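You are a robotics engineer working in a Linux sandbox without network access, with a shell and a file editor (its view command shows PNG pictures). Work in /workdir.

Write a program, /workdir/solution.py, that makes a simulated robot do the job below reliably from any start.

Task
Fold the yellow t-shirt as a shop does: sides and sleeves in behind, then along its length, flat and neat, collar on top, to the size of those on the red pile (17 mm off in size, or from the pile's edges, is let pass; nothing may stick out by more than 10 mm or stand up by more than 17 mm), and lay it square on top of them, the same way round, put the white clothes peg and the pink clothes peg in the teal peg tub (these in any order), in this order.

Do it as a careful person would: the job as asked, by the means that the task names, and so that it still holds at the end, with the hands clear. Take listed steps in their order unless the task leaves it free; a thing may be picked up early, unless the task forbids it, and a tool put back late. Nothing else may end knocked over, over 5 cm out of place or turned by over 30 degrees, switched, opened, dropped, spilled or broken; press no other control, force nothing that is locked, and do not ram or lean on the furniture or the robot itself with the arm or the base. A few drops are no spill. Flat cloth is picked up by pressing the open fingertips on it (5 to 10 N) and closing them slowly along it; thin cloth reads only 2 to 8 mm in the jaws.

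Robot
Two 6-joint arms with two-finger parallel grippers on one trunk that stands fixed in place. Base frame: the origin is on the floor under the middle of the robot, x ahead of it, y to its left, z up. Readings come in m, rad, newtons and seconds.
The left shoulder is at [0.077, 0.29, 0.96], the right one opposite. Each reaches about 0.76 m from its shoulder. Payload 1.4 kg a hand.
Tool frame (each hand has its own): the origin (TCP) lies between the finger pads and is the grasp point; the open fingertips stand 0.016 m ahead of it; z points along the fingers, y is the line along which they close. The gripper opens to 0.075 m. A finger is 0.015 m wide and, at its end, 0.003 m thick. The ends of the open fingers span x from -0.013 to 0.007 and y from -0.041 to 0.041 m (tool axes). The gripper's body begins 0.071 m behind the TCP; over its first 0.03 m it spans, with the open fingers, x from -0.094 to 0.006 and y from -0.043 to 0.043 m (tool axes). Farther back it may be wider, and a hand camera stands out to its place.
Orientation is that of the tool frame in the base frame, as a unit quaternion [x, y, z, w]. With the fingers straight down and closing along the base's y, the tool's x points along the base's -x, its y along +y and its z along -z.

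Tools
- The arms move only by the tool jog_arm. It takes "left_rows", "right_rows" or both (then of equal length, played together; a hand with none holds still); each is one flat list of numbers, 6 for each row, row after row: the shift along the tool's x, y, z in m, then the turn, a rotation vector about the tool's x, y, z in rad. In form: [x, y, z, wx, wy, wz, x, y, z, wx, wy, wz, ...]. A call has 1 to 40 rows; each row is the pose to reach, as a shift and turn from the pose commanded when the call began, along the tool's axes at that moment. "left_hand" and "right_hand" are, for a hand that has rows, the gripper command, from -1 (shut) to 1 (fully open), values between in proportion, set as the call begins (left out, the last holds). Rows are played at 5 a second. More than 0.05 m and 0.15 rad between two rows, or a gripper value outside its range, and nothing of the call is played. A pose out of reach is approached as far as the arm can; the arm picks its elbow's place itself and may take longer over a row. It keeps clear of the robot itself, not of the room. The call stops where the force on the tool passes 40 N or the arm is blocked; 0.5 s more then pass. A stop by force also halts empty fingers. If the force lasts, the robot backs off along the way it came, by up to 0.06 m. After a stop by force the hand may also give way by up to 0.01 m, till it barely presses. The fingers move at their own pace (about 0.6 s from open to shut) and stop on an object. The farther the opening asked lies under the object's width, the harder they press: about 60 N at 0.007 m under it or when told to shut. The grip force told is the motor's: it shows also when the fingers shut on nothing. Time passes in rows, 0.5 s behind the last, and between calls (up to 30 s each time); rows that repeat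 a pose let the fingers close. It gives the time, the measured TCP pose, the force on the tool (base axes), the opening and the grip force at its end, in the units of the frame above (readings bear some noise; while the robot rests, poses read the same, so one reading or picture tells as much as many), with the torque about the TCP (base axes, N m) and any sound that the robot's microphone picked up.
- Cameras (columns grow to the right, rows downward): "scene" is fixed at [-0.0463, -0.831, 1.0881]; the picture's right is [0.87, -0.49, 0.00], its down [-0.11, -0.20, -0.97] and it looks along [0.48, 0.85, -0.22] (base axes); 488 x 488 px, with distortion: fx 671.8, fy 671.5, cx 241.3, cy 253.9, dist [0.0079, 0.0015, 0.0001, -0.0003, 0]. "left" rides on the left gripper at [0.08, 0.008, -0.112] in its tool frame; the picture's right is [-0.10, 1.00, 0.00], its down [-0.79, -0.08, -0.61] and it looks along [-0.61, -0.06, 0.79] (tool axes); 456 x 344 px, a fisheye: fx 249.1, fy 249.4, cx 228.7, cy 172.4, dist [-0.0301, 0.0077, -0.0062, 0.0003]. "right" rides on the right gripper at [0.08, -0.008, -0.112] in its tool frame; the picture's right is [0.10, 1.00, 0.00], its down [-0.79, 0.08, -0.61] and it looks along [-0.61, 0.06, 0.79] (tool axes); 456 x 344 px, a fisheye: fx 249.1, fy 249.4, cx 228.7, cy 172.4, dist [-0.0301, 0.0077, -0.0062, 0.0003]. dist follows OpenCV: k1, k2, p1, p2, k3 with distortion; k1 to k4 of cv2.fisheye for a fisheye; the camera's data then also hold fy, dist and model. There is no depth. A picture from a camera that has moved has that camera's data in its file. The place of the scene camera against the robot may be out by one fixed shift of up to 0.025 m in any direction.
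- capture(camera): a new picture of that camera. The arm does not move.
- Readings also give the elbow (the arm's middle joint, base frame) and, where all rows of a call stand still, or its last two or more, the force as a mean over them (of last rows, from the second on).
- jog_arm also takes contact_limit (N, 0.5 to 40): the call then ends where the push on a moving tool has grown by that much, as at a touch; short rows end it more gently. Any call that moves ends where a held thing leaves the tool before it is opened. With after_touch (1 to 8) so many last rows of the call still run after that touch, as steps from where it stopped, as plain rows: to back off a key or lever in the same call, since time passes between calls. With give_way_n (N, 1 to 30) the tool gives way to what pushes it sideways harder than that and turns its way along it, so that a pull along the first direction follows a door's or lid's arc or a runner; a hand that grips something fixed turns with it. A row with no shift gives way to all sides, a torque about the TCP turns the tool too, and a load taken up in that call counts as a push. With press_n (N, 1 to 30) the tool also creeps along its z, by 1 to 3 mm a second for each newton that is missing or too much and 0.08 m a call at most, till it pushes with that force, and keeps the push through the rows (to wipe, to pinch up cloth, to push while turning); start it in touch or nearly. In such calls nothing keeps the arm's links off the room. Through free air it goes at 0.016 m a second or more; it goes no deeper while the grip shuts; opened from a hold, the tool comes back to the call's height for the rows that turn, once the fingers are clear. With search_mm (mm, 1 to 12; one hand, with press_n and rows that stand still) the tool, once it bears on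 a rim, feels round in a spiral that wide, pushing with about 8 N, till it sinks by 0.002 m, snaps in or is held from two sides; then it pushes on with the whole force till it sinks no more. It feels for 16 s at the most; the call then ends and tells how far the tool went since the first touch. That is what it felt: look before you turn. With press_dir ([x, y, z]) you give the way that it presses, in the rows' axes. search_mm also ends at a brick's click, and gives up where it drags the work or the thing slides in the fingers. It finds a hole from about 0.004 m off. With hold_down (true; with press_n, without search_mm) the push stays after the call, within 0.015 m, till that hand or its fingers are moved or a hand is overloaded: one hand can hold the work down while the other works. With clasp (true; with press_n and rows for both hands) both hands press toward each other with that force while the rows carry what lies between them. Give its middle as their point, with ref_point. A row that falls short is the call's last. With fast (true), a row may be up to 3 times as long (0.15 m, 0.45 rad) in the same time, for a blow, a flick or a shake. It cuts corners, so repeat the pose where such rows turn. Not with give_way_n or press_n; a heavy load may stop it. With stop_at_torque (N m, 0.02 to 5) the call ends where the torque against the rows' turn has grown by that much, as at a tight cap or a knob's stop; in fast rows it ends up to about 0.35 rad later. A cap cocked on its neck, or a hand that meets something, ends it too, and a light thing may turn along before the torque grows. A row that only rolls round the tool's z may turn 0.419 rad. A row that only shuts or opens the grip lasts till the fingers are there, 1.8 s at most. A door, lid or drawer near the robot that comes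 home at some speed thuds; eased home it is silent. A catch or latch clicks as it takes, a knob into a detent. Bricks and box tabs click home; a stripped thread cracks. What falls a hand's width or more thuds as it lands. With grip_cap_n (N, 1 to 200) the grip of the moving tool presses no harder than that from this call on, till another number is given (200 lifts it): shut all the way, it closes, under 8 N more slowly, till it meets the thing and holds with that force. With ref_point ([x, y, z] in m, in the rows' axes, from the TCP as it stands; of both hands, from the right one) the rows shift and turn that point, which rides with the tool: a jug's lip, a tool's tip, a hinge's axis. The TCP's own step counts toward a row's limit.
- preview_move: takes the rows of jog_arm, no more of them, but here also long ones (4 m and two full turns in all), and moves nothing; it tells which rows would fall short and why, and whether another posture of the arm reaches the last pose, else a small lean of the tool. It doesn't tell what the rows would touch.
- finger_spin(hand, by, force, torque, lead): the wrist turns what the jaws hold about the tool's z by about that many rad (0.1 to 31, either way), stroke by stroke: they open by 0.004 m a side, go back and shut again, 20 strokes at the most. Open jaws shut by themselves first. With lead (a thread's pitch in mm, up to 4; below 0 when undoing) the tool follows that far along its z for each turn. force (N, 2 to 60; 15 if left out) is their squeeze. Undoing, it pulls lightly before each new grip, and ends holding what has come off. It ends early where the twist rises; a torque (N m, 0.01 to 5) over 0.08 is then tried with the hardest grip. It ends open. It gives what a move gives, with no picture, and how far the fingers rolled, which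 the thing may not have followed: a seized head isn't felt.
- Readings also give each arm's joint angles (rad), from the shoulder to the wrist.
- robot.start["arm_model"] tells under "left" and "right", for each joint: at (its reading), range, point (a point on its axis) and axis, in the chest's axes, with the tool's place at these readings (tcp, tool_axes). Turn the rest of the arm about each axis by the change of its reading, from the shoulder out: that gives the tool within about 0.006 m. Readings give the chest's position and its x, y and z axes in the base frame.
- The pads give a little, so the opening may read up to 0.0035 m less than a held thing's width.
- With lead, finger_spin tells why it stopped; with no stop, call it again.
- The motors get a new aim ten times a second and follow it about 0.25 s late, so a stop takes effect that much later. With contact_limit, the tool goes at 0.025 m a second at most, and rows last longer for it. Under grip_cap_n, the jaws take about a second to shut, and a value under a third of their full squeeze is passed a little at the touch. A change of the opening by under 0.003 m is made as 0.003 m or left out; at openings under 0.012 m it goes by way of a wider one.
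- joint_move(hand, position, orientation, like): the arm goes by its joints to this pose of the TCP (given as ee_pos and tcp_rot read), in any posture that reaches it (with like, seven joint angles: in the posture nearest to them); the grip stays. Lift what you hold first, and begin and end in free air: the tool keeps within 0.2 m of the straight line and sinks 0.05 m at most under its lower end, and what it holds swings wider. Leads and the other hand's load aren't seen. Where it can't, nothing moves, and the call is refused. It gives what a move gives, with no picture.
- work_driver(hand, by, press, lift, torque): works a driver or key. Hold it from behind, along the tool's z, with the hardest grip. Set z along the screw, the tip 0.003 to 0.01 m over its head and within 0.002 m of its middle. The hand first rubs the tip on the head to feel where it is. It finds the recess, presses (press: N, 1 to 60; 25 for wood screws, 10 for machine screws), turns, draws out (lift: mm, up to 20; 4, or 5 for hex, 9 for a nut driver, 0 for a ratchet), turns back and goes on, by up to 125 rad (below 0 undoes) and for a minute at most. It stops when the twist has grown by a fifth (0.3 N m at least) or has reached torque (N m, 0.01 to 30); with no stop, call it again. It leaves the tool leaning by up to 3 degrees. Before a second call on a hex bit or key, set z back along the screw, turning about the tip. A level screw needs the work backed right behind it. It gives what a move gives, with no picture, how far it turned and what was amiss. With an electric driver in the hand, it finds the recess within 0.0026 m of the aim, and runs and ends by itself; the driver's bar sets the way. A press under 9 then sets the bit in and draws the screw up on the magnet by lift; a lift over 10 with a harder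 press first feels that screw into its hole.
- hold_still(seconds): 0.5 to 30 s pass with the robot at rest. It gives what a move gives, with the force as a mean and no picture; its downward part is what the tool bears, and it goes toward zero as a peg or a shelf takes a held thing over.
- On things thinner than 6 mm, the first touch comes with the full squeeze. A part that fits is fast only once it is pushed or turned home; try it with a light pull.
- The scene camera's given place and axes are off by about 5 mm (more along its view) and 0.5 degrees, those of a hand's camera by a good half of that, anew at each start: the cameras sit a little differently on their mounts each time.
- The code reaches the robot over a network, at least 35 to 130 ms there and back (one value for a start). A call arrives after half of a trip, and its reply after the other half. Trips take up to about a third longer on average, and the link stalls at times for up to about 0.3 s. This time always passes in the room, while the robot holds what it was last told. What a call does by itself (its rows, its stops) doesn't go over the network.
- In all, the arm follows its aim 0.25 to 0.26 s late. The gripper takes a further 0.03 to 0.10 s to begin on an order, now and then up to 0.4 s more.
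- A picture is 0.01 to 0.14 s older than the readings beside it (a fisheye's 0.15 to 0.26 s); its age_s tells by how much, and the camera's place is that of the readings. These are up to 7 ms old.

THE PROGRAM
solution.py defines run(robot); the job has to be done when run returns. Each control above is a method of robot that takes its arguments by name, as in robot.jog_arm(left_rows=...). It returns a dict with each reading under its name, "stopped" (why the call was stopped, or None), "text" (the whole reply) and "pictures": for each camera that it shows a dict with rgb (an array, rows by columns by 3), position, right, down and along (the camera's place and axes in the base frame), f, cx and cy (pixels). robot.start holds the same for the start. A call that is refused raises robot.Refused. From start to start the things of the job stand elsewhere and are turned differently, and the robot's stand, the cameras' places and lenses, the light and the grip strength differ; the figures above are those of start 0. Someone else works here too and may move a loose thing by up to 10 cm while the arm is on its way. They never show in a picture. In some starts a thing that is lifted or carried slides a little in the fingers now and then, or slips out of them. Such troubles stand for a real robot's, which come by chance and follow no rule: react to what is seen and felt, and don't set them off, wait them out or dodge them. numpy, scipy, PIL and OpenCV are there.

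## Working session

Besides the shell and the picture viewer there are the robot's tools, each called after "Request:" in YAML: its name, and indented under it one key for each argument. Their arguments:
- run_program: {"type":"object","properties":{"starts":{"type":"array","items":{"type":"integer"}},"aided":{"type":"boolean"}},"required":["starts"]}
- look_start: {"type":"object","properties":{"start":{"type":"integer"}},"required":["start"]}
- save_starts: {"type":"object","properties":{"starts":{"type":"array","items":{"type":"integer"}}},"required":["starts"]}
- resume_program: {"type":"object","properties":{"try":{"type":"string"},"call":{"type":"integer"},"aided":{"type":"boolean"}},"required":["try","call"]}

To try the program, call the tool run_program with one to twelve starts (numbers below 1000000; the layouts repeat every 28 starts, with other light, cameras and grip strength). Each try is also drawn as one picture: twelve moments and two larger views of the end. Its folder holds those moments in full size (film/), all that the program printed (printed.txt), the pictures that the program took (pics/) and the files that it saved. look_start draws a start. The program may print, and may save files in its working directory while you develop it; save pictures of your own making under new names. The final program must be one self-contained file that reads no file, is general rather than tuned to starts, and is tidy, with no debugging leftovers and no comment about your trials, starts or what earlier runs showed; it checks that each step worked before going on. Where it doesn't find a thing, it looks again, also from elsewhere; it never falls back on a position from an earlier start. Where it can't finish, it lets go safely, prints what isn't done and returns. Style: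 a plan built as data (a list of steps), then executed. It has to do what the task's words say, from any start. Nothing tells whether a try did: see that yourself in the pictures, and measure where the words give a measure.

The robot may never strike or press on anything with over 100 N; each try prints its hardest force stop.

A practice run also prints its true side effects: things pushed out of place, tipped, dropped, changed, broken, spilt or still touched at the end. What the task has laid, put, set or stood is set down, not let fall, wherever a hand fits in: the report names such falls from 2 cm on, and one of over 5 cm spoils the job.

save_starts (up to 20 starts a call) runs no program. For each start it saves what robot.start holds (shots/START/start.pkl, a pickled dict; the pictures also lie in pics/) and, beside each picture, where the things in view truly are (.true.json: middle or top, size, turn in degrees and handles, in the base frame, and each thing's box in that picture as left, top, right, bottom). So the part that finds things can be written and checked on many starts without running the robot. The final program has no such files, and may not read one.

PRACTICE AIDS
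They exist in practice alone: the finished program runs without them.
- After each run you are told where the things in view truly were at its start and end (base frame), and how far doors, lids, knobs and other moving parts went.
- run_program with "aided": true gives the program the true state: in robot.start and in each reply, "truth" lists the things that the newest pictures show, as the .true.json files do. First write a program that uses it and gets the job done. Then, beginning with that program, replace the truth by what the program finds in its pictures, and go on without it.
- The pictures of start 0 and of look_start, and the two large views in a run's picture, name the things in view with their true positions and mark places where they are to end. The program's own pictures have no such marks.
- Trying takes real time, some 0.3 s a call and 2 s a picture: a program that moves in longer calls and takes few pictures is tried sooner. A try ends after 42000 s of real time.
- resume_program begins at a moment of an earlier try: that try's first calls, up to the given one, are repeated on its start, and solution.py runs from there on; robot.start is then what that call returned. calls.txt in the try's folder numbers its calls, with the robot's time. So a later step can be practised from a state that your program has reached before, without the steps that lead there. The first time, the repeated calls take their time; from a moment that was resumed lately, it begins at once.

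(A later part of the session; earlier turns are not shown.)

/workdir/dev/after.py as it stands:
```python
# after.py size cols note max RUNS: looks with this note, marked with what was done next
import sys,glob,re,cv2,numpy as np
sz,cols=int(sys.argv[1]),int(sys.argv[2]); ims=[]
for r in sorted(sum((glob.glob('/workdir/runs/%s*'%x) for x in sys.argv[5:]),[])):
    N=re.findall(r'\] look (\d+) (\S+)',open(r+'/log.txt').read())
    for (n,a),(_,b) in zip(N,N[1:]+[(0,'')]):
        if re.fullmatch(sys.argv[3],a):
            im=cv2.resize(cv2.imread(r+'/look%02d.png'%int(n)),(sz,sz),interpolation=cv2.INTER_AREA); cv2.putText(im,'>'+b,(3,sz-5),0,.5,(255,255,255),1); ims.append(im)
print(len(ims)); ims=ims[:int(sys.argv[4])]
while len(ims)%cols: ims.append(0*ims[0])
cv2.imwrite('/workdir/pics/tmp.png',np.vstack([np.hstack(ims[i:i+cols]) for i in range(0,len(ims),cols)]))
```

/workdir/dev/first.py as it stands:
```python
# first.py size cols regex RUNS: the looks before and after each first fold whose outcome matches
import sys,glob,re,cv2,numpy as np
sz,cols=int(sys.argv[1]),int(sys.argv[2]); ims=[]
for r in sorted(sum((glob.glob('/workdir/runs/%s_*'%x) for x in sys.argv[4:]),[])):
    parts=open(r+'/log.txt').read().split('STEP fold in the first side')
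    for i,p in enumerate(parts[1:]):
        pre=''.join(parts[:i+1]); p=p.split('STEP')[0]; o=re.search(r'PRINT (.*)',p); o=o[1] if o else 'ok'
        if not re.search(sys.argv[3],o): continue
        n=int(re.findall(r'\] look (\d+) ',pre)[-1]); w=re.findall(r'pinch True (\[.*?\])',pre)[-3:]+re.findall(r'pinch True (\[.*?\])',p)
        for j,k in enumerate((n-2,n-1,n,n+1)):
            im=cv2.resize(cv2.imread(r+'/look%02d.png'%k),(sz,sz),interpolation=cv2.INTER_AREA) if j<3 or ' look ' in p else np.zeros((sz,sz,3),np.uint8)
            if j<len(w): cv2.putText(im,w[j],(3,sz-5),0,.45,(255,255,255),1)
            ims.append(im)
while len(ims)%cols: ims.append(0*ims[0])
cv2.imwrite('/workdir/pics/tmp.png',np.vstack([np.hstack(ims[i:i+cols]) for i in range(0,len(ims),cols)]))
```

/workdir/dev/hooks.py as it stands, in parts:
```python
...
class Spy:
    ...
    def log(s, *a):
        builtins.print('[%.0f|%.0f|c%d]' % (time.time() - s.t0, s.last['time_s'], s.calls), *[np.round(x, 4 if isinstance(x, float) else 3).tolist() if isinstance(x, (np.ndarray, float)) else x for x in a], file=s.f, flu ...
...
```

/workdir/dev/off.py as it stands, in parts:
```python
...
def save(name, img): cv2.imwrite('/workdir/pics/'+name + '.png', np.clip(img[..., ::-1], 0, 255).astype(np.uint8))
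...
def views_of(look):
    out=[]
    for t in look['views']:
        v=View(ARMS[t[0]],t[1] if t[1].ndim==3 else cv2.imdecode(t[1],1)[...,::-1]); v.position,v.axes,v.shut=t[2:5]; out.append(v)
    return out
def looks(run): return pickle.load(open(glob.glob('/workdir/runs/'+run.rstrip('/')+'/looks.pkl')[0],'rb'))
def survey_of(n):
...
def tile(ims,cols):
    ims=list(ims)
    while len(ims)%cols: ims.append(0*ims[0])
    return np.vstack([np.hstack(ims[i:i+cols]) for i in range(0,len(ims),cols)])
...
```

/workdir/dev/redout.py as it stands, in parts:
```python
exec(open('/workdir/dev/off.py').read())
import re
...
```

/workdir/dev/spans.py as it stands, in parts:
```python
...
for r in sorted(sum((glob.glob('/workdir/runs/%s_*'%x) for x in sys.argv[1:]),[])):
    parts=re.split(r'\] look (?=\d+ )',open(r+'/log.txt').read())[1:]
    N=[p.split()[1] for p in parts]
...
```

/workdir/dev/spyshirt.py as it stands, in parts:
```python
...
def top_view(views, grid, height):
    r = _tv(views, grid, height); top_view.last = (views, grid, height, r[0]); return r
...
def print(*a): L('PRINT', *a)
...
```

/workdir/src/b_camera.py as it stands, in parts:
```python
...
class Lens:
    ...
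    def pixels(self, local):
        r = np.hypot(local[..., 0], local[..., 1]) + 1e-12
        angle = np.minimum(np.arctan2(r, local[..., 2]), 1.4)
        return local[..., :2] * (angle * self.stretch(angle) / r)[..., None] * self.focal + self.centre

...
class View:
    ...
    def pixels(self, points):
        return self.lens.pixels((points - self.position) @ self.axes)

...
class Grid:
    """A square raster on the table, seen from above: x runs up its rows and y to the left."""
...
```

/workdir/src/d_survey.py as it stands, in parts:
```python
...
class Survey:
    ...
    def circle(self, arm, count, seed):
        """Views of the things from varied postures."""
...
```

```bash
cd /workdir && cat dev/dry.py | cut -c1-220; ls /tmp/dry* 2>/dev/null | head
```

```text
# whole solution.py (with hooks) against a fake robot with ideal cloth: python3 dev/dry.py layout [tail]
import os,sys,pickle
N=int(sys.argv[1]); os.makedirs('/tmp/dry_start%d'%N,exist_ok=True); os.chdir('/tmp/dry_start%d'%N)
exec(open('/workdir/solution.py').read())
class R:
  def capture(camera): return dict(pictures={camera:dict(rgb=np.zeros((4,4,3)))})
  start=pickle.load(open('/workdir/shots/0/start.pkl','rb')); Refused=KeyError
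def keep_scene(sc): pass
def play(s,tracks,jaws=None,push=0.,settle=0):
    for a,t in tracks.items(): a.aim=a.read=a.command=np.array(t[-1]); a.in_step=True; a.width=.0065; s.commands(a,t,np.broadcast_to(push,len(t)))
    return True
Rig.grip=lambda s,j,*a: [setattr(x,'width',0) for x in j]
Rig.play=play; Rig.allows=lambda s,t: True
HALF=[(0,0),(.159,0),(.159,.258),*CUFF,(.21,.343),(.173,.373),SHOULDER_END]+HALF_COLLAR; FULL=np.array(HALF+mirrored(HALF)); W={}
def explore(sc):
    load_scene(sc,N); W.update(P=cv2.convexHull(np.float32(disc(sc.shirt.mean(0),.1)))[:,0],up=None,sc=sc); [sc.things.pop(p,0) for p in PEGS]
    for a in sc.rig.arms: a.aim=a.rest_joints()
    SPY.truth={'yellow t-shirt':dict(own_corners=[[0,0,0]]*2+[[.4,.2,0]]*2,neck=[0,0,0],corners=[[0,0,0]]*4,centre=[0,0,0],top_z=.75),'folded red t-shirt':dict(centre=[0,0,0],yaw=0)}
Scene.explore=explore
def clear_away(s,*n): pass
Pegs.strays=lambda s,x: []; Inspector.thickness=lambda s: .035
Pegs.clear_away=Pegs.put_in_tub=clear_away; Scene.find_pile=lambda s: None
def snap(rig,arm):
    v=View(arm,None); g=Grid((.5,.2),.6,.001); im=np.zeros((g.size,g.size,3),np.uint8); im[:]=(70,90,125); cv2.fillPoly(im,[g.pixels(W['P']).round().astype(np.int32)],(180,140,30))
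    if W['up'] is not None: cv2.circle(im,tuple(g.pixels(W['up']).astype(int)),25,(170,50,30),-1)
    v.rgb=g.sample(im,v.ground(np.stack(np.meshgrid(np.arange(456),np.arange(344)),-1),W.get('h',.005))); v.rgb[300:,170:290]=60; return v
Rig.snap=snap
watch(Lay,'ways',lambda s,r,g,f,*a: W.update(lay=s,f=f))
def laid(hands,r,course,*a):
    f,lay,w=W['f'],W['lay'],course.ways; n=NOTE[0]; RECT=np.array([(-.094,-.115),(.094,-.115),(.094,.115),(-.094,.115)]); mid=np.mean([x.places[-1,:2] for x in w],0)
    if n in('any','end'): W.update(P=f(lay.rim.widened(.01)))
    elif n=='ends':
        g=Frame((0,0),f.turn+np.pi-.9); g=Frame(f(0,.5)-g(.159,0),g.turn); W.update(P=g(FULL[1:-4]))
    elif n=='side': W.update(P=f(FULL.clip(-1,[.15,1])),up=f(0,.283))
    elif n=='first_side': W.update(P=f(FULL.clip(-1,[.097,1])),up=None)
    elif n=='second_side': pass
    elif n=='second_sleeve': W.update(P=f(FULL.clip([-.09,-1],[.097,1])))
    else:
        g=Frame(mid+.075*f.up,f.turn+np.pi) if n=='its_length' else W['sc'].pile if n=='the_pile' else Frame(Frame(mid,w[0].closing[-1]-np.pi)(-.082,.015),w[0].closing[-1]-np.pi)
        W.update(P=g(RECT),up=g(0,-.04),h=.015+.042*(n=='the_pile'))
watch(Hands,'set_down',laid)
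PK=np.array([(-.094,-.113),(.094,-.113),(.094,.089),*np.subtract(HALF_COLLAR+mirrored(HALF_COLLAR),(0,.324)),(-.094,.089)])
watch(Haul,'ways',lambda h,r,*a: a and W.update(P=h.expected(PK),up=h.expected(0,-.04),h=.055))
run(R); builtins.print(''.join(l[:170] for l in open('log.txt').readlines()[-int((sys.argv+[4])[2]):]))
/tmp/dry_start143:
log.txt
look01.png
look02.png
look03.png
look04.png
look05.png
look06.png
look07.png
look08.png
```

```bash
cd /workdir && grep -c look /tmp/dry_start143/log.txt; grep "PRINT\|STEP\|CRASH\|RESULT" /tmp/dry_start143/log.txt | head -20 | cut -c1-200; tail -12 /tmp/dry_start143/log.txt | cut -c1-200
```

```text
290
[1|0|c0] STEP find the things
[1|0|c0] STEP move the pegs out of the way
[1|0|c0] STEP spread the shirt
[9|0|c0] STEP fold in the first side
[12|0|c0] STEP fold in the second side
[13|0|c0] STEP fold in the second sleeve
[14|0|c0] STEP fold it along its length
[15|0|c1] STEP lay it on the pile
[17|0|c1] STEP see that it lies neat on the pile
[18|0|c2]   RESULT [189, 223] [190, 224] [2, 2] -0.029 rclf [4, 1, 1, -3] b 1 h 35 -32 share 0.59
[18|0|c2] PRINT see that it lies neat on the pile: the folded shirt DEV
[18|0|c2] STEP spread the shirt
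[28|0|c2] STEP fold in the first side
[32|0|c2] STEP fold in the second side
[32|0|c2] STEP fold in the second sleeve
[33|0|c2] STEP fold it along its length
[34|0|c3] STEP lay it on the pile
[37|0|c3] STEP see that it lies neat on the pile
[37|0|c4]   RESULT [189, 223] [190, 224] [2, 2] -0.029 rclf [4, 1, 1, -3] b 1 h 35 -32 share 0.59
[37|0|c4] PRINT see that it lies neat on the pile: the folded shirt DEV
[496|0|c48]   open from [6.5]
[496|0|c48] look 289 middle 0.044 [0.457, 0.332] h10
[497|0|c48]   pose [0.5, 0.238] 0.03  [0.0, 0.0, 0.34, 0.39]
[497|0|c48]  try end [0.552, 0.407]
[499|0|c48]   lay [0.65, 0.375] 1.04
[499|0|c48]   course l 59 83 2.1 
[499|0|c48]   pinch True [6.5] [[-0.0, -0.0, -0.0]]
[499|0|c48]   follow True [6.5] [[-0.0, -0.0, -0.0]]
[499|0|c48]   open from [6.5]
[499|0|c48] look 290 end 0.064 [0.5, 0.118] h10
[499|0|c48]   pose [0.707, 0.226] 2.37  [0.53, 0.5, 0.0, 0.35]
[500|0|c48]  try ends [0.419, -0.045] [0.628, 0.337]
```

```bash
cd /workdir && cp -r src old/src054
```

```text
(no output)
```

Request:
run_program:
  starts: [212,213,214,215,216,217,218,219,220,226,229,239]
  aided: true

```text
start 212: the program ran to its end; ended at 804 s after 494 calls; force stops 0; side effects: none; picture: runs/054_start212/film.png
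truly, at the start (base frame, m): yellow t-shirt middle [0.414, 0.307, 0.766], its own corners (two of the hem, then the upper outer ends) [[0.43, 0.316, 0.741], [0.364, 0.327, 0.741], [0.322, 0.334, 0.745], [0.512, 0.311, 0.741]], the middle of its top edge [0.325, 0.381, 0.741], 24% lying open; white clothes peg middle [0.463, 0.005, 0.748], turned -65.0 degrees; pink clothes peg middle [0.491, -0.089, 0.748], turned 30.0 degrees
truly, at the end (base frame, m): yellow t-shirt middle [0.375, 0.296, 0.755], its own corners (two of the hem, then the upper outer ends) [[0.342, 0.269, 0.746], [0.384, 0.116, 0.742], [0.413, 0.098, 0.755], [0.283, 0.536, 0.748]], the middle of its top edge [0.308, 0.294, 0.772], 42% lying open; white clothes peg middle [0.603, -0.084, 0.748], turned -168.0 degrees; teal peg tub top [0.608, -0.173, 0.744], turned -28.0 degrees; pink clothes peg middle [0.516, -0.14, 0.748], turned 89.0 degrees

start 213: the program ran to its end; ended at 635 s after 410 calls; force stops 0; side effects: none; picture: runs/054_start213/film.png
truly, at the start (base frame, m): yellow t-shirt middle [0.428, 0.175, 0.766], its own corners (two of the hem, then the upper outer ends) [[0.444, 0.185, 0.741], [0.378, 0.193, 0.741], [0.336, 0.198, 0.745], [0.526, 0.182, 0.741]], the middle of its top edge [0.337, 0.245, 0.741], 24% lying open; white clothes peg middle [0.378, -0.042, 0.748], turned -168.0 degrees; teal peg tub top [0.61, -0.239, 0.744], turned -77.0 degrees; pink clothes peg middle [0.5, -0.202, 0.748], turned -152.0 degrees; teal peg tub middle [0.61, -0.239, 0.76], turned -77.0 degrees
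truly, at the end (base frame, m): yellow t-shirt middle [0.666, 0.048, 0.796], its own corners (two of the hem, then the upper outer ends) [[0.68, 0.144, 0.783], [0.706, 0.106, 0.791], [0.652, 0.038, 0.797], [0.712, 0.093, 0.797]], the middle of its top edge [0.705, 0.148, 0.783], 28% lying open; white clothes peg middle [0.595, -0.252, 0.752], turned -82.0 degrees; teal peg tub top [0.6, -0.241, 0.744], turned -76.0 degrees; pink clothes peg middle [0.62, -0.241, 0.753], turned -72.0 degrees

start 214: the program ran to its end; ended at 827 s after 484 calls; force stops 0; side effects: none; picture: runs/054_start214/film.png
truly, at the start (base frame, m): yellow t-shirt middle [0.338, 0.479, 0.766], its own corners (two of the hem, then the upper outer ends) [[0.353, 0.49, 0.741], [0.286, 0.493, 0.741], [0.244, 0.495, 0.745], [0.435, 0.494, 0.741]], the middle of its top edge [0.241, 0.542, 0.741], 24% lying open; white clothes peg middle [0.392, 0.259, 0.748], turned 38.0 degrees; teal peg tub top [0.581, 0.101, 0.744], turned -46.0 degrees; pink clothes peg middle [0.45, 0.173, 0.748], turned 13.0 degrees; teal peg tub middle [0.581, 0.101, 0.76], turned -46.0 degrees; folded red t-shirt middle [0.627, 0.361, 0.771], turned -31.0 degrees; folded red t-shirt middle [0.62, 0.367, 0.75], turned -34.0 degrees
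truly, at the end (base frame, m): yellow t-shirt middle [0.367, 0.413, 0.747], its own corners (two of the hem, then the upper outer ends) [[0.394, 0.686, 0.748], [0.294, 0.457, 0.741], [0.56, 0.221, 0.75], [0.15, 0.462, 0.741]], the middle of its top edge [0.309, 0.258, 0.742], 69% lying open; white clothes peg middle [0.645, 0.162, 0.748], turned -17.0 degrees; teal peg tub top [0.581, 0.101, 0.744], turned -46.0 degrees; pink clothes peg middle [0.455, 0.169, 0.748], turned 25.0 degrees; folded red t-shirt middle [0.627, 0.361, 0.771], turned -31.0 degrees; folded red t-shirt middle [0.62, 0.367, 0.75], turned -34.0 degrees; teal peg tub middle [0.581, 0.101, 0.76], turned -46.0 degrees

start 215: the program ran to its end; ended at 1019 s after 599 calls; force stops 0; side effects: none; picture: runs/054_start215/film.png
truly, at the start (base frame, m): yellow t-shirt middle [0.507, 0.124, 0.766], its own corners (two of the hem, then the upper outer ends) [[0.524, 0.114, 0.741], [0.5, 0.177, 0.741], [0.484, 0.216, 0.745], [0.56, 0.04, 0.741]], the middle of its top edge [0.526, 0.237, 0.741], 24% lying open; white clothes peg middle [0.449, -0.034, 0.748], turned -68.0 degrees; teal peg tub top [0.391, -0.316, 0.744], turned -99.0 degrees; pink clothes peg middle [0.413, -0.115, 0.748], turned -11.0 degrees; teal peg tub middle [0.391, -0.316, 0.76], turned -99.0 degrees
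truly, at the end (base frame, m): yellow t-shirt middle [0.498, 0.14, 0.757], its own corners (two of the hem, then the upper outer ends) [[0.552, 0.014, 0.751], [0.473, -0.064, 0.756], [0.57, 0.06, 0.761], [0.52, 0.189, 0.768]], the middle of its top edge [0.559, 0.202, 0.769], 30% lying open; white clothes peg middle [0.473, -0.343, 0.748], turned -134.0 degrees; teal peg tub top [0.391, -0.316, 0.744], turned -99.0 degrees; pink clothes peg middle [0.676, -0.35, 0.748], turned -13.0 degrees; teal peg tub middle [0.391, -0.316, 0.76], turned -99.0 degrees
truly, parts that move: top dark chest of drawers dark drawer slides from 0 (shut) to 313 (open) mm: 0 at the start, 0 to 0 on the way, 0 at the end

start 216: the program ran to its end; ended at 842 s after 487 calls; force stops 0; side effects: none; picture: runs/054_start216/film.png
truly, at the start (base frame, m): yellow t-shirt middle [0.534, 0.133, 0.766], its own corners (two of the hem, then the upper outer ends) [[0.553, 0.13, 0.741], [0.506, 0.179, 0.741], [0.477, 0.209, 0.745], [0.615, 0.076, 0.741]], the middle of its top edge [0.507, 0.245, 0.741], 24% lying open; white clothes peg middle [0.283, -0.176, 0.748], turned 86.0 degrees; teal peg tub top [0.327, -0.292, 0.744], turned 103.0 degrees; pink clothes peg middle [0.372, -0.088, 0.748], turned -104.0 degrees; teal peg tub middle [0.327, -0.292, 0.76], turned 103.0 degrees; folded red t-shirt middle [0.58, -0.114, 0.771], turned -61.0 degrees; folded red t-shirt middle [0.576, -0.116, 0.75], turned -64.0 degrees
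truly, at the end (base frame, m): yellow t-shirt middle [0.553, 0.252, 0.749], its own corners (two of the hem, then the upper outer ends) [[0.429, 0.285, 0.755], [0.603, 0.514, 0.757], [0.344, 0.302, 0.747], [0.652, 0.077, 0.762]], the middle of its top edge [0.511, 0.099, 0.742], 57% lying open; white clothes peg middle [0.283, -0.176, 0.748], turned 86.0 degrees; teal peg tub top [0.327, -0.292, 0.744], turned 103.0 degrees; pink clothes peg middle [0.59, -0.32, 0.748], turned -142.0 degrees; teal peg tub middle [0.327, -0.292, 0.76], turned 103.0 degrees
truly, parts that move: top dark chest of drawers dark drawer slides from 0 (shut) to 313 (open) mm: 0 at the start, 0 to 0 on the way, 0 at the end

start 217: the program ran to its end; ended at 770 s after 469 calls; force stops 0; side effects: none; picture: runs/054_start217/film.png
truly, at the start (base frame, m): yellow t-shirt middle [0.456, 0.114, 0.766], its own corners (two of the hem, then the upper outer ends) [[0.471, 0.102, 0.741], [0.458, 0.168, 0.741], [0.45, 0.209, 0.745], [0.494, 0.023, 0.741]], the middle of its top edge [0.495, 0.223, 0.741], 24% lying open; white clothes peg middle [0.365, -0.126, 0.748], turned -116.0 degrees; teal peg tub top [0.35, -0.314, 0.744], turned -94.0 degrees; pink clothes peg middle [0.339, -0.209, 0.748], turned 16.0 degrees; teal peg tub middle [0.35, -0.314, 0.76], turned -94.0 degrees; folded red t-shirt middle [0.566, -0.133, 0.771], turned -61.0 degrees; folded red t-shirt middle [0.563, -0.135, 0.75], turned -63.0 degrees
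truly, at the end (base frame, m): yellow t-shirt middle [0.542, 0.259, 0.749], its own corners (two of the hem, then the upper outer ends) [[0.465, 0.174, 0.742], [0.683, 0.028, 0.742], [0.455, 0.167, 0.741], [0.633, 0.502, 0.745]], the middle of its top edge [0.414, 0.37, 0.746], 58% lying open; white clothes peg middle [0.619, -0.31, 0.748], turned 160.0 degrees; teal peg tub top [0.35, -0.314, 0.744], turned -94.0 degrees; pink clothes peg middle [0.339, -0.209, 0.748], turned 16.0 degrees; teal peg tub middle [0.35, -0.314, 0.76], turned -94.0 degrees
truly, parts that move: top dark chest of drawers dark drawer slides from 0 (shut) to 313 (open) mm: 0 at the start, 0 to 0 on the way, 0 at the end

start 218: the program ran to its end; ended at 916 s after 512 calls; force stops 0; side effects: none; picture: runs/054_start218/film.png
truly, at the start (base frame, m): yellow t-shirt middle [0.589, 0.332, 0.766], its own corners (two of the hem, then the upper outer ends) [[0.606, 0.325, 0.741], [0.575, 0.384, 0.741], [0.554, 0.421, 0.745], [0.652, 0.256, 0.741]], the middle of its top edge [0.593, 0.447, 0.741], 24% lying open; white clothes peg middle [0.379, 0.014, 0.748], turned 8.0 degrees; teal peg tub top [0.386, -0.145, 0.744], turned -107.0 degrees; pink clothes peg middle [0.491, 0.056, 0.748], turned 32.0 degrees; teal peg tub middle [0.386, -0.145, 0.76], turned -107.0 degrees; folded red t-shirt middle [0.609, -0.103, 0.771], turned -90.0 degrees; folded red t-shirt middle [0.607, -0.1, 0.75], turned -93.0 degrees
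truly, at the end (base frame, m): yellow t-shirt middle [0.55, 0.25, 0.747], its own corners (two of the hem, then the upper outer ends) [[0.32, 0.386, 0.742], [0.362, 0.065, 0.748], [0.692, 0.039, 0.759], [0.64, 0.49, 0.757]], the middle of its top edge [0.666, 0.253, 0.742], 80% lying open; white clothes peg middle [0.442, -0.211, 0.748], turned 31.0 degrees; teal peg tub top [0.386, -0.145, 0.744], turned -107.0 degrees; pink clothes peg middle [0.442, -0.065, 0.748], turned -53.0 degrees
truly, parts that move: top dark chest of drawers dark drawer slides from 0 (shut) to 313 (open) mm: 0 at the start, 0 to 0 on the way, 0 at the end

start 219: the program ran to its end; ended at 819 s after 474 calls; force stops 0; side effects: none; picture: runs/054_start219/film.png
truly, at the start (base frame, m): yellow t-shirt middle [0.576, 0.036, 0.766], its own corners (two of the hem, then the upper outer ends) [[0.595, 0.036, 0.741], [0.544, 0.079, 0.741], [0.511, 0.105, 0.745], [0.663, -0.011, 0.741]], the middle of its top edge [0.537, 0.144, 0.741], 24% lying open; white clothes peg middle [0.392, -0.195, 0.748], turned -123.0 degrees; teal peg tub top [0.46, -0.412, 0.744], turned -92.0 degrees; pink clothes peg middle [0.342, -0.341, 0.748], turned -23.0 degrees; teal peg tub middle [0.46, -0.412, 0.76], turned -92.0 degrees; folded red t-shirt middle [0.618, -0.212, 0.771], turned -81.0 degrees; folded red t-shirt middle [0.618, -0.204, 0.75], turned -84.0 degrees
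truly, at the end (base frame, m): yellow t-shirt middle [0.455, 0.07, 0.752], its own corners (two of the hem, then the upper outer ends) [[0.533, -0.024, 0.745], [0.325, -0.159, 0.757], [0.6, 0.079, 0.747], [0.572, 0.217, 0.755]], the middle of its top edge [0.538, 0.204, 0.76], 47% lying open; white clothes peg middle [0.589, -0.406, 0.748], turned 149.0 degrees; teal peg tub top [0.46, -0.412, 0.744], turned -92.0 degrees; pink clothes peg middle [0.342, -0.341, 0.748], turned -23.0 degrees; folded red t-shirt middle [0.618, -0.212, 0.771], turned -81.0 degrees; folded red t-shirt middle [0.618, -0.204, 0.75], turned -84.0 degrees; teal peg tub middle [0.46, -0.412, 0.76], turned -92.0 degrees; brass oil cup middle [0.37, 0.575, 0.758], turned 180.0 degrees; brass oil cup middle [0.37, 0.647, 0.758], turned 180.0 degrees
truly, parts that move: top dark chest of drawers dark drawer slides from 0 (shut) to 313 (open) mm: 0 at the start, 0 to 0 on the way, 0 at the end

start 220: the program ran to its end; ended at 963 s after 593 calls; force stops 0; side effects: none; picture: runs/054_start220/film.png
truly, at the start (base frame, m): yellow t-shirt middle [0.603, 0.07, 0.766], its own corners (two of the hem, then the upper outer ends) [[0.622, 0.071, 0.741], [0.568, 0.11, 0.741], [0.533, 0.134, 0.745], [0.693, 0.029, 0.741]], the middle of its top edge [0.556, 0.175, 0.741], 24% lying open; white clothes peg middle [0.494, -0.101, 0.748], turned -68.0 degrees; teal peg tub top [0.454, -0.288, 0.744], turned -66.0 degrees; pink clothes peg middle [0.418, -0.145, 0.748], turned 150.0 degrees; teal peg tub middle [0.454, -0.288, 0.76], turned -66.0 degrees; folded red t-shirt middle [0.678, -0.182, 0.771], turned -100.0 degrees
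truly, at the end (base frame, m): yellow t-shirt middle [0.67, -0.184, 0.794], its own corners (two of the hem, then the upper outer ends) [[0.743, -0.132, 0.787], [0.72, -0.183, 0.792], [0.683, -0.196, 0.79], [0.716, -0.244, 0.805]], the middle of its top edge [0.791, -0.206, 0.783], 30% lying open; white clothes peg middle [0.441, -0.291, 0.752], turned -67.0 degrees; teal peg tub top [0.454, -0.288, 0.744], turned -66.0 degrees; pink clothes peg middle [0.461, -0.29, 0.752], turned 111.0 degrees

start 226: the program ran to its end; ended at 819 s after 502 calls; force stops 0; side effects: none; picture: runs/054_start226/film.png
truly, at the start (base frame, m): yellow t-shirt middle [0.373, 0.488, 0.766], its own corners (two of the hem, then the upper outer ends) [[0.387, 0.5, 0.741], [0.321, 0.497, 0.741], [0.279, 0.494, 0.745], [0.469, 0.513, 0.741]], the middle of its top edge [0.271, 0.54, 0.741], 24% lying open; white clothes peg middle [0.396, 0.236, 0.748], turned -72.0 degrees; teal peg tub top [0.566, -0.006, 0.744], turned -62.0 degrees; pink clothes peg middle [0.519, 0.107, 0.748], turned -178.0 degrees
truly, at the end (base frame, m): yellow t-shirt middle [0.411, 0.338, 0.747], its own corners (two of the hem, then the upper outer ends) [[0.365, 0.272, 0.742], [0.579, 0.14, 0.741], [0.241, 0.172, 0.737], [0.458, 0.602, 0.747]], the middle of its top edge [0.264, 0.431, 0.742], 71% lying open; white clothes peg middle [0.479, 0.029, 0.748], turned -75.0 degrees; teal peg tub top [0.566, -0.006, 0.744], turned -62.0 degrees; pink clothes peg middle [0.53, 0.086, 0.748], turned -125.0 degrees; teal peg tub middle [0.566, -0.006, 0.76], turned -62.0 degrees; folded red t-shirt middle [0.707, 0.22, 0.771], turned -47.0 degrees; folded red t-shirt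 middle [0.705, 0.22, 0.75], turned -49.0 degrees

start 229: the program ran to its end; ended at 859 s after 501 calls; force stops 0; side effects: none; picture: runs/054_start229/film.png
truly, at the start (base frame, m): yellow t-shirt middle [0.381, 0.432, 0.766], its own corners (two of the hem, then the upper outer ends) [[0.4, 0.437, 0.741], [0.339, 0.465, 0.741], [0.3, 0.481, 0.745], [0.478, 0.411, 0.741]], the middle of its top edge [0.315, 0.526, 0.741], 24% lying open; white clothes peg middle [0.443, 0.189, 0.748], turned 49.0 degrees; teal peg tub top [0.614, 0.092, 0.744], turned -63.0 degrees; pink clothes peg middle [0.523, 0.15, 0.748], turned 42.0 degrees; teal peg tub middle [0.614, 0.092, 0.76], turned -63.0 degrees
truly, at the end (base frame, m): yellow t-shirt middle [0.479, 0.388, 0.752], its own corners (two of the hem, then the upper outer ends) [[0.59, 0.172, 0.752], [0.333, 0.253, 0.742], [0.436, 0.46, 0.769], [0.566, 0.281, 0.763]], the middle of its top edge [0.436, 0.499, 0.765], 47% lying open; white clothes peg middle [0.533, 0.065, 0.748], turned -31.0 degrees; teal peg tub top [0.614, 0.092, 0.744], turned -63.0 degrees; pink clothes peg middle [0.603, -0.016, 0.748], turned -48.0 degrees; folded red t-shirt middle [0.712, 0.317, 0.771], turned -36.0 degrees; folded red t-shirt middle [0.705, 0.323, 0.75], turned -38.0 degrees; teal peg tub middle [0.614, 0.092, 0.76], turned -63.0 degrees

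start 239: the program ran to its end; ended at 788 s after 478 calls; force stops 0; side effects: none; picture: runs/054_start239/film.png
truly, at the start (base frame, m): yellow t-shirt middle [0.419, 0.421, 0.766], its own corners (two of the hem, then the upper outer ends) [[0.437, 0.424, 0.741], [0.38, 0.457, 0.741], [0.343, 0.478, 0.745], [0.512, 0.389, 0.741]], the middle of its top edge [0.362, 0.521, 0.741], 24% lying open; white clothes peg middle [0.438, 0.174, 0.748], turned 68.0 degrees; teal peg tub top [0.584, 0.007, 0.744], turned -32.0 degrees; pink clothes peg middle [0.527, 0.086, 0.748], turned 32.0 degrees; folded red t-shirt middle [0.621, 0.283, 0.771], turned -68.0 degrees; folded red t-shirt middle [0.613, 0.288, 0.75], turned -71.0 degrees
truly, at the end (base frame, m): yellow t-shirt middle [0.421, 0.396, 0.748], its own corners (two of the hem, then the upper outer ends) [[0.486, 0.66, 0.751], [0.679, 0.427, 0.748], [0.504, 0.16, 0.748], [0.272, 0.389, 0.75]], the middle of its top edge [0.273, 0.275, 0.742], 86% lying open; white clothes peg middle [0.629, 0.112, 0.748], turned -9.0 degrees; teal peg tub top [0.584, 0.007, 0.744], turned -32.0 degrees; pink clothes peg middle [0.506, 0.093, 0.748], turned 78.0 degrees; folded red t-shirt middle [0.623, 0.283, 0.771], turned -66.0 degrees; folded red t-shirt middle [0.615, 0.287, 0.75], turned -70.0 degrees; teal peg tub middle [0.584, 0.007, 0.76], turned -32.0 degrees
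```

```bash
cd /workdir && cat > dev/chain.py <<'E'
# chain.py RUN: compact story of each start
import sys,glob,re
AB={'the_shirt':'','end':'e','ends':'E','hem':'h','side':'s','middle':'m','first_side':'F','second_sleeve':'2','second_side':'1','its_length':'L','the_pile':''}
for r in sorted(glob.glob('/workdir/runs/%s_*'%sys.argv[1])):
    o=''
    for l in open(r+'/log.txt'):
        if m:=re.search(r'\] look (\d+) (\S+)',l): o+=AB.get(m[2],m[2])
        elif m:=re.search(r'share (\S+)',l): o+=' <%s> '%m[1]
        elif m:=re.search(r'PRINT (.*)',l): o+='(%s) '%' '.join(m[1].split()[-2:])
        elif 'pinch False' in l: o+='x'
        elif 'MOVED' in l: o+='[MOVED]'
        elif 'CLING' in l: o+='[CLING]'
        elif '!!' in l: o+='!'
        elif 'CRASH' in l: o+=l
    print(r.split('start')[1],o,l.split()[0])
E
python3 dev/chain.py 054; grep -H RESULT runs/054*/log.txt | cut -c15-170; python3 dev/first.py 200 8 'twisted|neatly|reach' 054
```

```text
212 eeEseEsF22L <1.08> (pile's edges) meeeeeeE(wall)  [3707|804|c494]
213 eEeEseEssF22L <0.75> [MOVED](Done.)  [2817|635|c410]
214 eEeEeEseExeeEexEexEeEseEe(wall)  [3647|826|c484]
215 eEhsF22L <1.03> (stands up) meEeEss(lies twisted) eEhsF22L <0.97> (pile's edges) (wall)  [4234|1019|c599]
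216 xeExssF22L <1.04> (pile's edges) meEeEeEeEe(wall)  [3615|841|c487]
217 eeEhsF22L <0.73> (shirt DEV) meEeEeeEe(wall)  [3645|770|c469]
218 eEhs(of reach) s(of reach) s(of reach) eeEs(of reach) s(of reach) s(of reach) eeEhs[MOVED]s(of reach) ss(lies twisted) e(wall)  [3657|916|c512]
219 eEeEeEeEeEhssF22L <1.03> (stands up) m(wall)  [3654|818|c474]
220 xeEeEeEhsF22L <0.98> (pile's edges) meEsF22L <0.56> (Done.)  [3930|963|c593]
226 exEeEeEeEeEssF22L <2.53> (pile's size) me(wall)  [3646|819|c502]
229 eEseEeEeEhexEeEeEsF22(of reach) exE(wall)  [3674|859|c501]
239 eeeExehmeEseEss(of reach) s(of reach) sx(the shirt) F(lies twisted) eeE(wall)  [3671|788|c478]
212/log.txt:[2546|532|c349]   RESULT [186, 227] [194, 241] [-11, -7] 0.071 rclf [-3, -6, 18, 13] b 12 h 37 36 share 1.08
213/log.txt:[2774|578|c366]   RESULT [194, 218] [202, 224] [4, 2] -0.002 rclf [10, -3, 3, -2] b 5 h 37 36 share 0.75
215/log.txt:[2039|464|c299]   RESULT [188, 229] [198, 240] [-3, -1] 0.031 rclf [4, 3, 6, 6] b 7 h 42 38 share 1.03
215/log.txt:[4094|987|c583]   RESULT [185, 221] [189, 226] [-2, -13] 0.018 rclf [-1, -15, 3, 12] b 4 h 42 39 share 0.97
216/log.txt:[2011|482|c304]   RESULT [191, 216] [197, 223] [-9, -6] 0.061 rclf [-7, -12, 18, 2] b 4 h 42 39 share 1.04
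217/log.txt:[2300|466|c305]   RESULT [187, 227] [201, 231] [-2, -9] 0.048 rclf [7, -6, 12, 9] b 9 h 36 36 share 0.73
219/log.txt:[3324|752|c439]   RESULT [187, 229] [194, 234] [-7, -6] 0.028 rclf [-8, -2, 13, 7] b 6 h 42 39 share 1.03
220/log.txt:[2745|616|c383]   RESULT [195, 230] [204, 234] [10, 2] -0.064 rclf [17, 6, -5, 7] b 5 h 32 35 share 0.98
220/log.txt:[3894|911|c549]   RESULT [194, 230] [199, 234] [4, 4] 0.008 rclf [8, 6, 1, -2] b 3 h 32 35 share 0.56
226/log.txt:[3257|731|c451]   RESULT [210, 224] [216, 232] [-7, -13] 0.289 rclf [20, -3, 21, 30] b 5 h 42 43 share 2.53
```

View /workdir/pics/tmp.png

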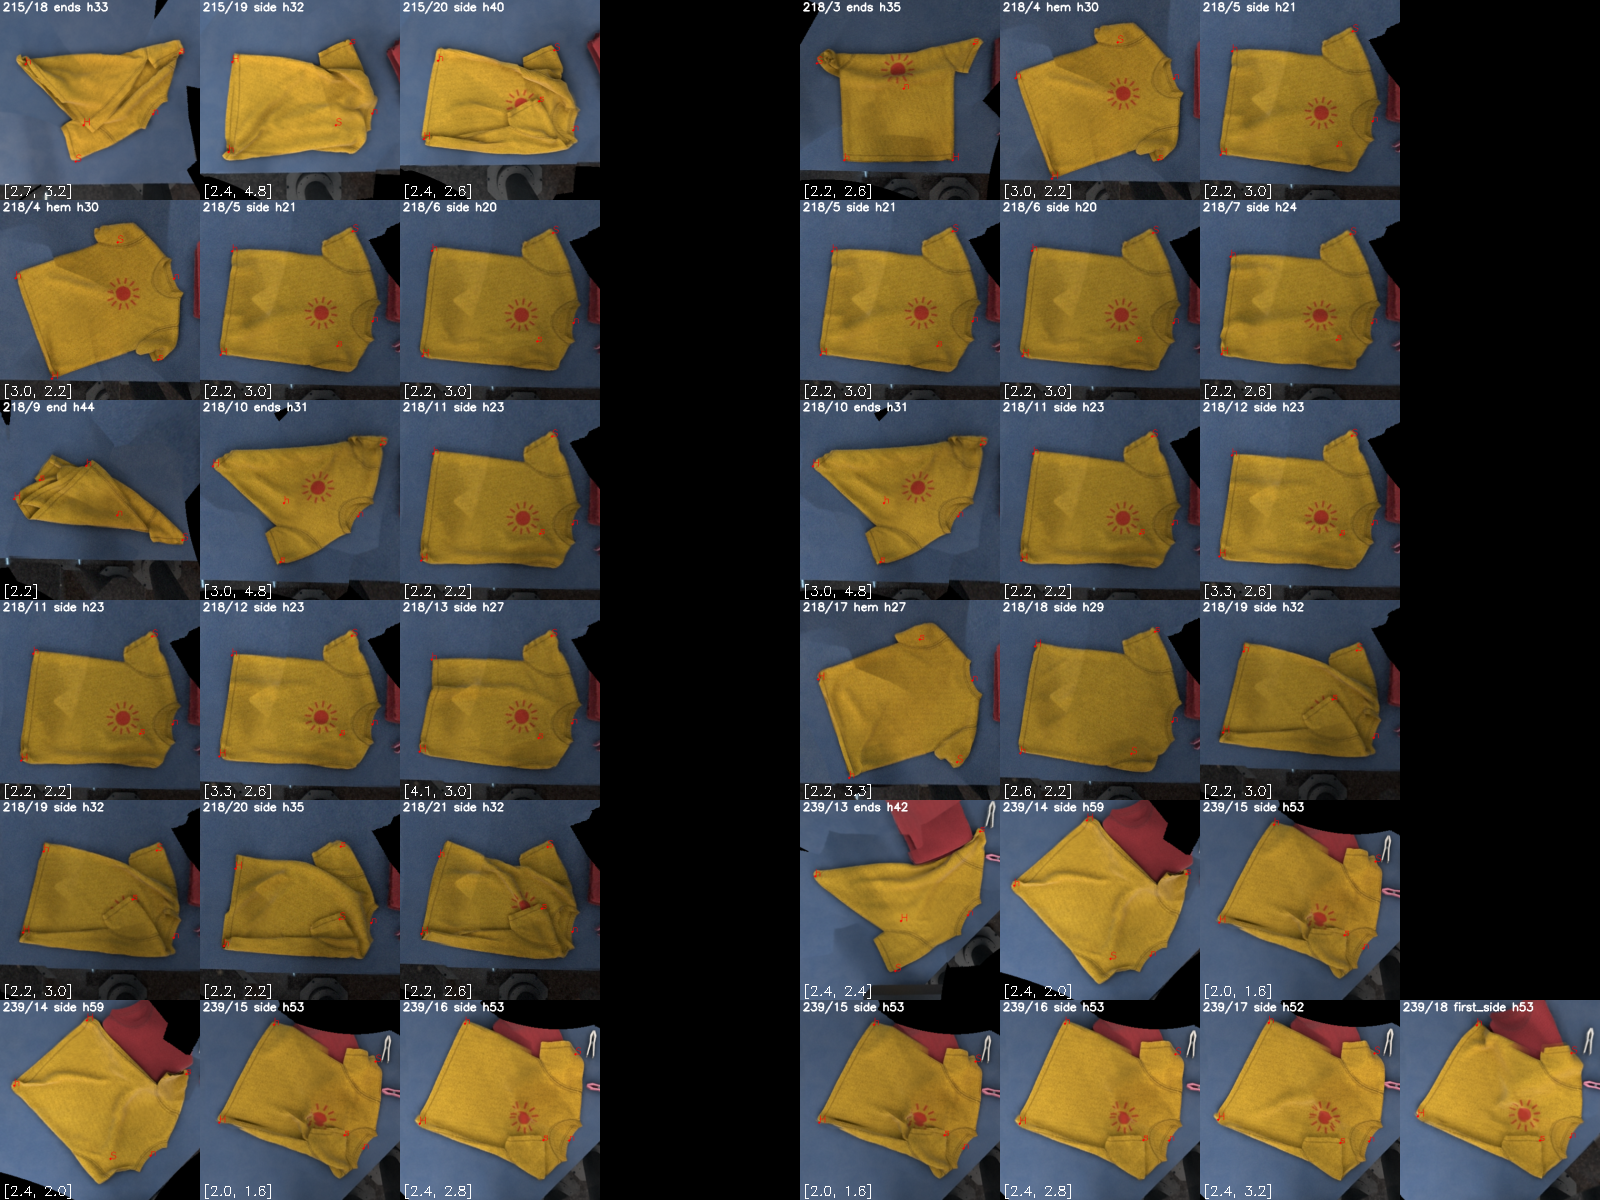

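```bash
cd /workdir && for s in 218 239; do awk '/STEP fold in the first/{f=1;n++} /STEP spread/{f=0} f&&n<3' runs/054_start$s/log.txt | grep -v " lay " | cut -c1-150; done; awk '/STEP fold it along/{f=1} /STEP spread/{f=0} f' runs/054_start229/log.txt | cut -c1-250 | head -24; grep -h MOVED runs/054*/log.txt; python3 dev/after.py 170 10 ends 60 054
```

```text
[1112|306|c207] STEP fold in the first side
[1112|306|c207] PRINT fold in the first side: the line of the first fold is out of reach
[1263|336|c223] STEP fold in the first side
[1264|336|c223] PRINT fold in the first side: the line of the first fold is out of reach
[2797|574|c362] STEP fold in the first side
[2797|574|c362] PRINT fold in the first side: the line of the first fold is out of reach
[2935|606|c378] STEP fold in the first side
[2939|611|c379]   course lr 43 167 1.4 
[2940|611|c379]   course lr 43 182 1.5 
[2940|611|c379]   course lr 43 210 2.9 
[2940|611|c379]   course lr 43 170 1.8 
[2941|611|c379]   course lr 44 187 1.5 
[2941|611|c379] PRINT fold in the first side: the line of the first fold is out of reach
[3312|767|c457] STEP fold it along its length
[3312|767|c457]   strip [[-80, -88, -96, -96, -91, -84], [96, 89, 84, 85, 93, 108]] 0.4404 collar [0.007, 0.419] hem [-0.069, 0.002] tip [-0.081, 0.406] [0.366, 0.691] 3.1318
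[3314|769|c458]   course lr 53 667 10.2 r:level@11=10 r:elbow@11=6 r:py@11=4
[3315|769|c458]   course lr 54 624 10.2 r:level@11=10 r:elbow@11=6 r:py@11=4
[3315|769|c458]   course rl 43 414807 248.8 r:py@42=249 r:px@42=83 r:pz@42=50
[3316|769|c458]   course rl 44 342882 230.9 r:py@43=231 r:px@43=79 r:pz@43=47
[3316|769|c458]   course rl 45 279074 213.0 r:py@44=213 r:px@44=75 r:pz@44=44
[3317|769|c458]   course rl 46 223286 195.3 r:py@45=195 r:px@45=70 r:pz@45=41
[3318|769|c458]   course rl 46 170323 177.6 r:py@45=178 r:px@45=66 r:pz@45=39
[3318|769|c458]   course rl 47 130655 160.0 r:py@46=160 r:px@46=61 r:pz@46=35
[3319|769|c458]   course rl 48 97496 142.6 r:py@47=143 r:px@47=57 r:pz@47=32
[3320|769|c458]   course rl 49 70542 125.4 r:py@48=125 r:px@48=52 r:pz@48=29
[3320|769|c458]   course rl 50 48655 108.5 r:py@49=108 r:px@49=47 r:pz@49=26
[3321|769|c458]   course rl 51 31930 91.9 r:py@50=92 r:px@50=40 r:pz@50=23
[3322|769|c458]   course rl 52 19568 75.6 r:py@51=76 r:px@51=34 r:pz@51=19
[3323|769|c458]   course rl 53 10791 59.5 r:py@52=59 r:px@52=27 r:pz@52=17
[3323|769|c458]   course rl 53 5362 44.0 r:py@52=44 r:px@52=21 r:pz@52=12
[3324|769|c458]   course rl 54 2430 28.9 r:py@53=29 r:px@53=14 r:pz@53=9
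[3324|769|c458] PRINT fold it along its length: the shirt is out of reach
[2792|600|c382]    MOVED teal peg tub [0.611, -0.239, 0.76] [0.599, -0.241, 0.76]
[3112|766|c429]    MOVED folded red t-shirt [0.609, -0.103, 0.771] [0.609, -0.091, 0.771]
57
```

View /workdir/pics/tmp.png

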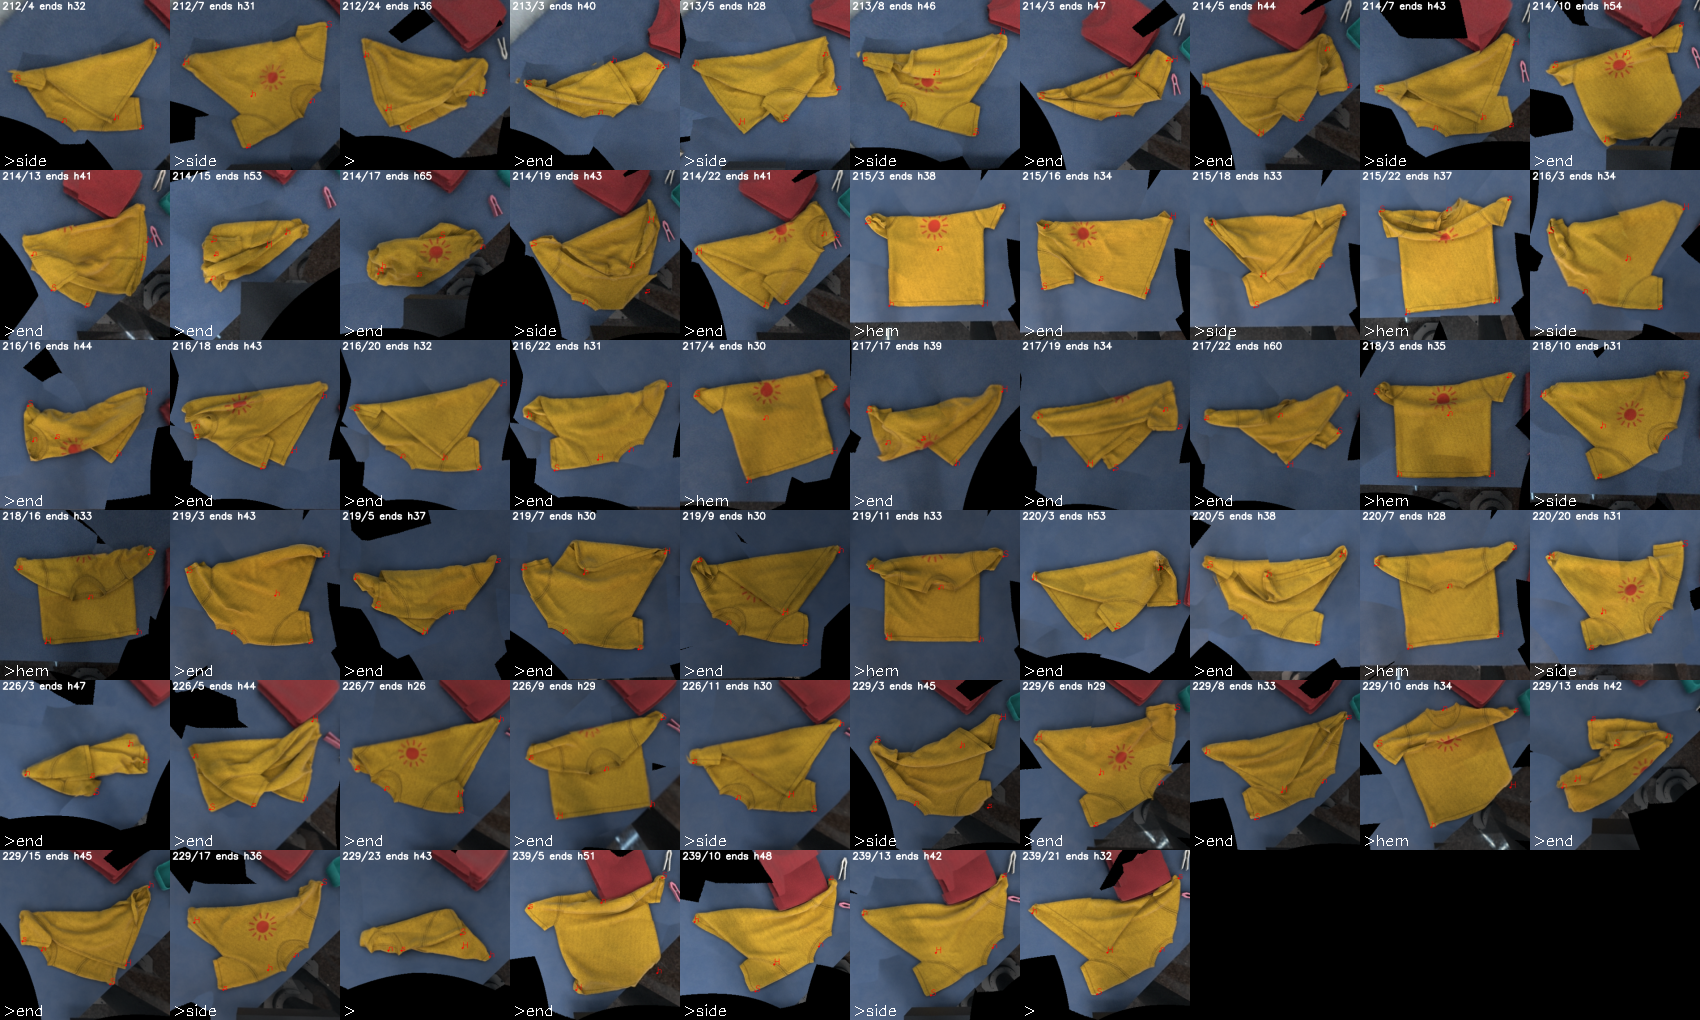

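```bash
cd /workdir && cat > dev/seq.py <<'E'
# seq.py RUN size cols start:first-last ...: looks with the grips that were then taken
exec(open('/workdir/dev/off.py').read())
import re
ims=[]; N=int(sys.argv[2])
for a in sys.argv[4:]:
    s,rg=a.split(':'); r=glob.glob('/workdir/runs/%s_start%s'%(sys.argv[1],s))[0]; lo,hi=map(int,rg.split('-')); Ls=pickle.load(open(r+'/looks.pkl','rb'))
    parts=re.split(r'\] look (?=\d+ )',open(r+'/log.txt').read())
    for k in range(lo,hi+1):
        g=Grid(Ls[k-1]['c'],.3,.6/N); im=top_view(views_of(Ls[k-1]),g,.005)[0].clip(0,255).astype(np.uint8)[:N,:N].copy(); m=re.findall(r' try (\w+) (.*)',parts[k])
        if Ls[k-1]['K'] is not None:
            for i,p in enumerate(Ls[k-1]['K'][:5]): cv2.putText(im,'hHsSn'[i],tuple(g.pixels(p).astype(int)),0,.4,(255,0,0),1)
        for p in re.findall(r'\[.*?\]',m[-1][1] if m else ''): cv2.circle(im,tuple(g.pixels(np.array(eval(p))).astype(int)),4,(0,0,255),-1)
        cv2.putText(im,'%s/%d>%s'%(s,k,m[-1][0] if m else ''),(3,14),0,.5,(255,255,255),1); ims.append(cv2.resize(im,(N,N)))
save('tmp',tile(ims,int(sys.argv[3])))
E
python3 dev/seq.py 054 180 10 219:1-10 216:14-23 212:4-5 214:7-8 214:19-20 229:3-4 239:10-11 212:17-24 229:6-7 226:2-11
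```

```text
(no output)
```

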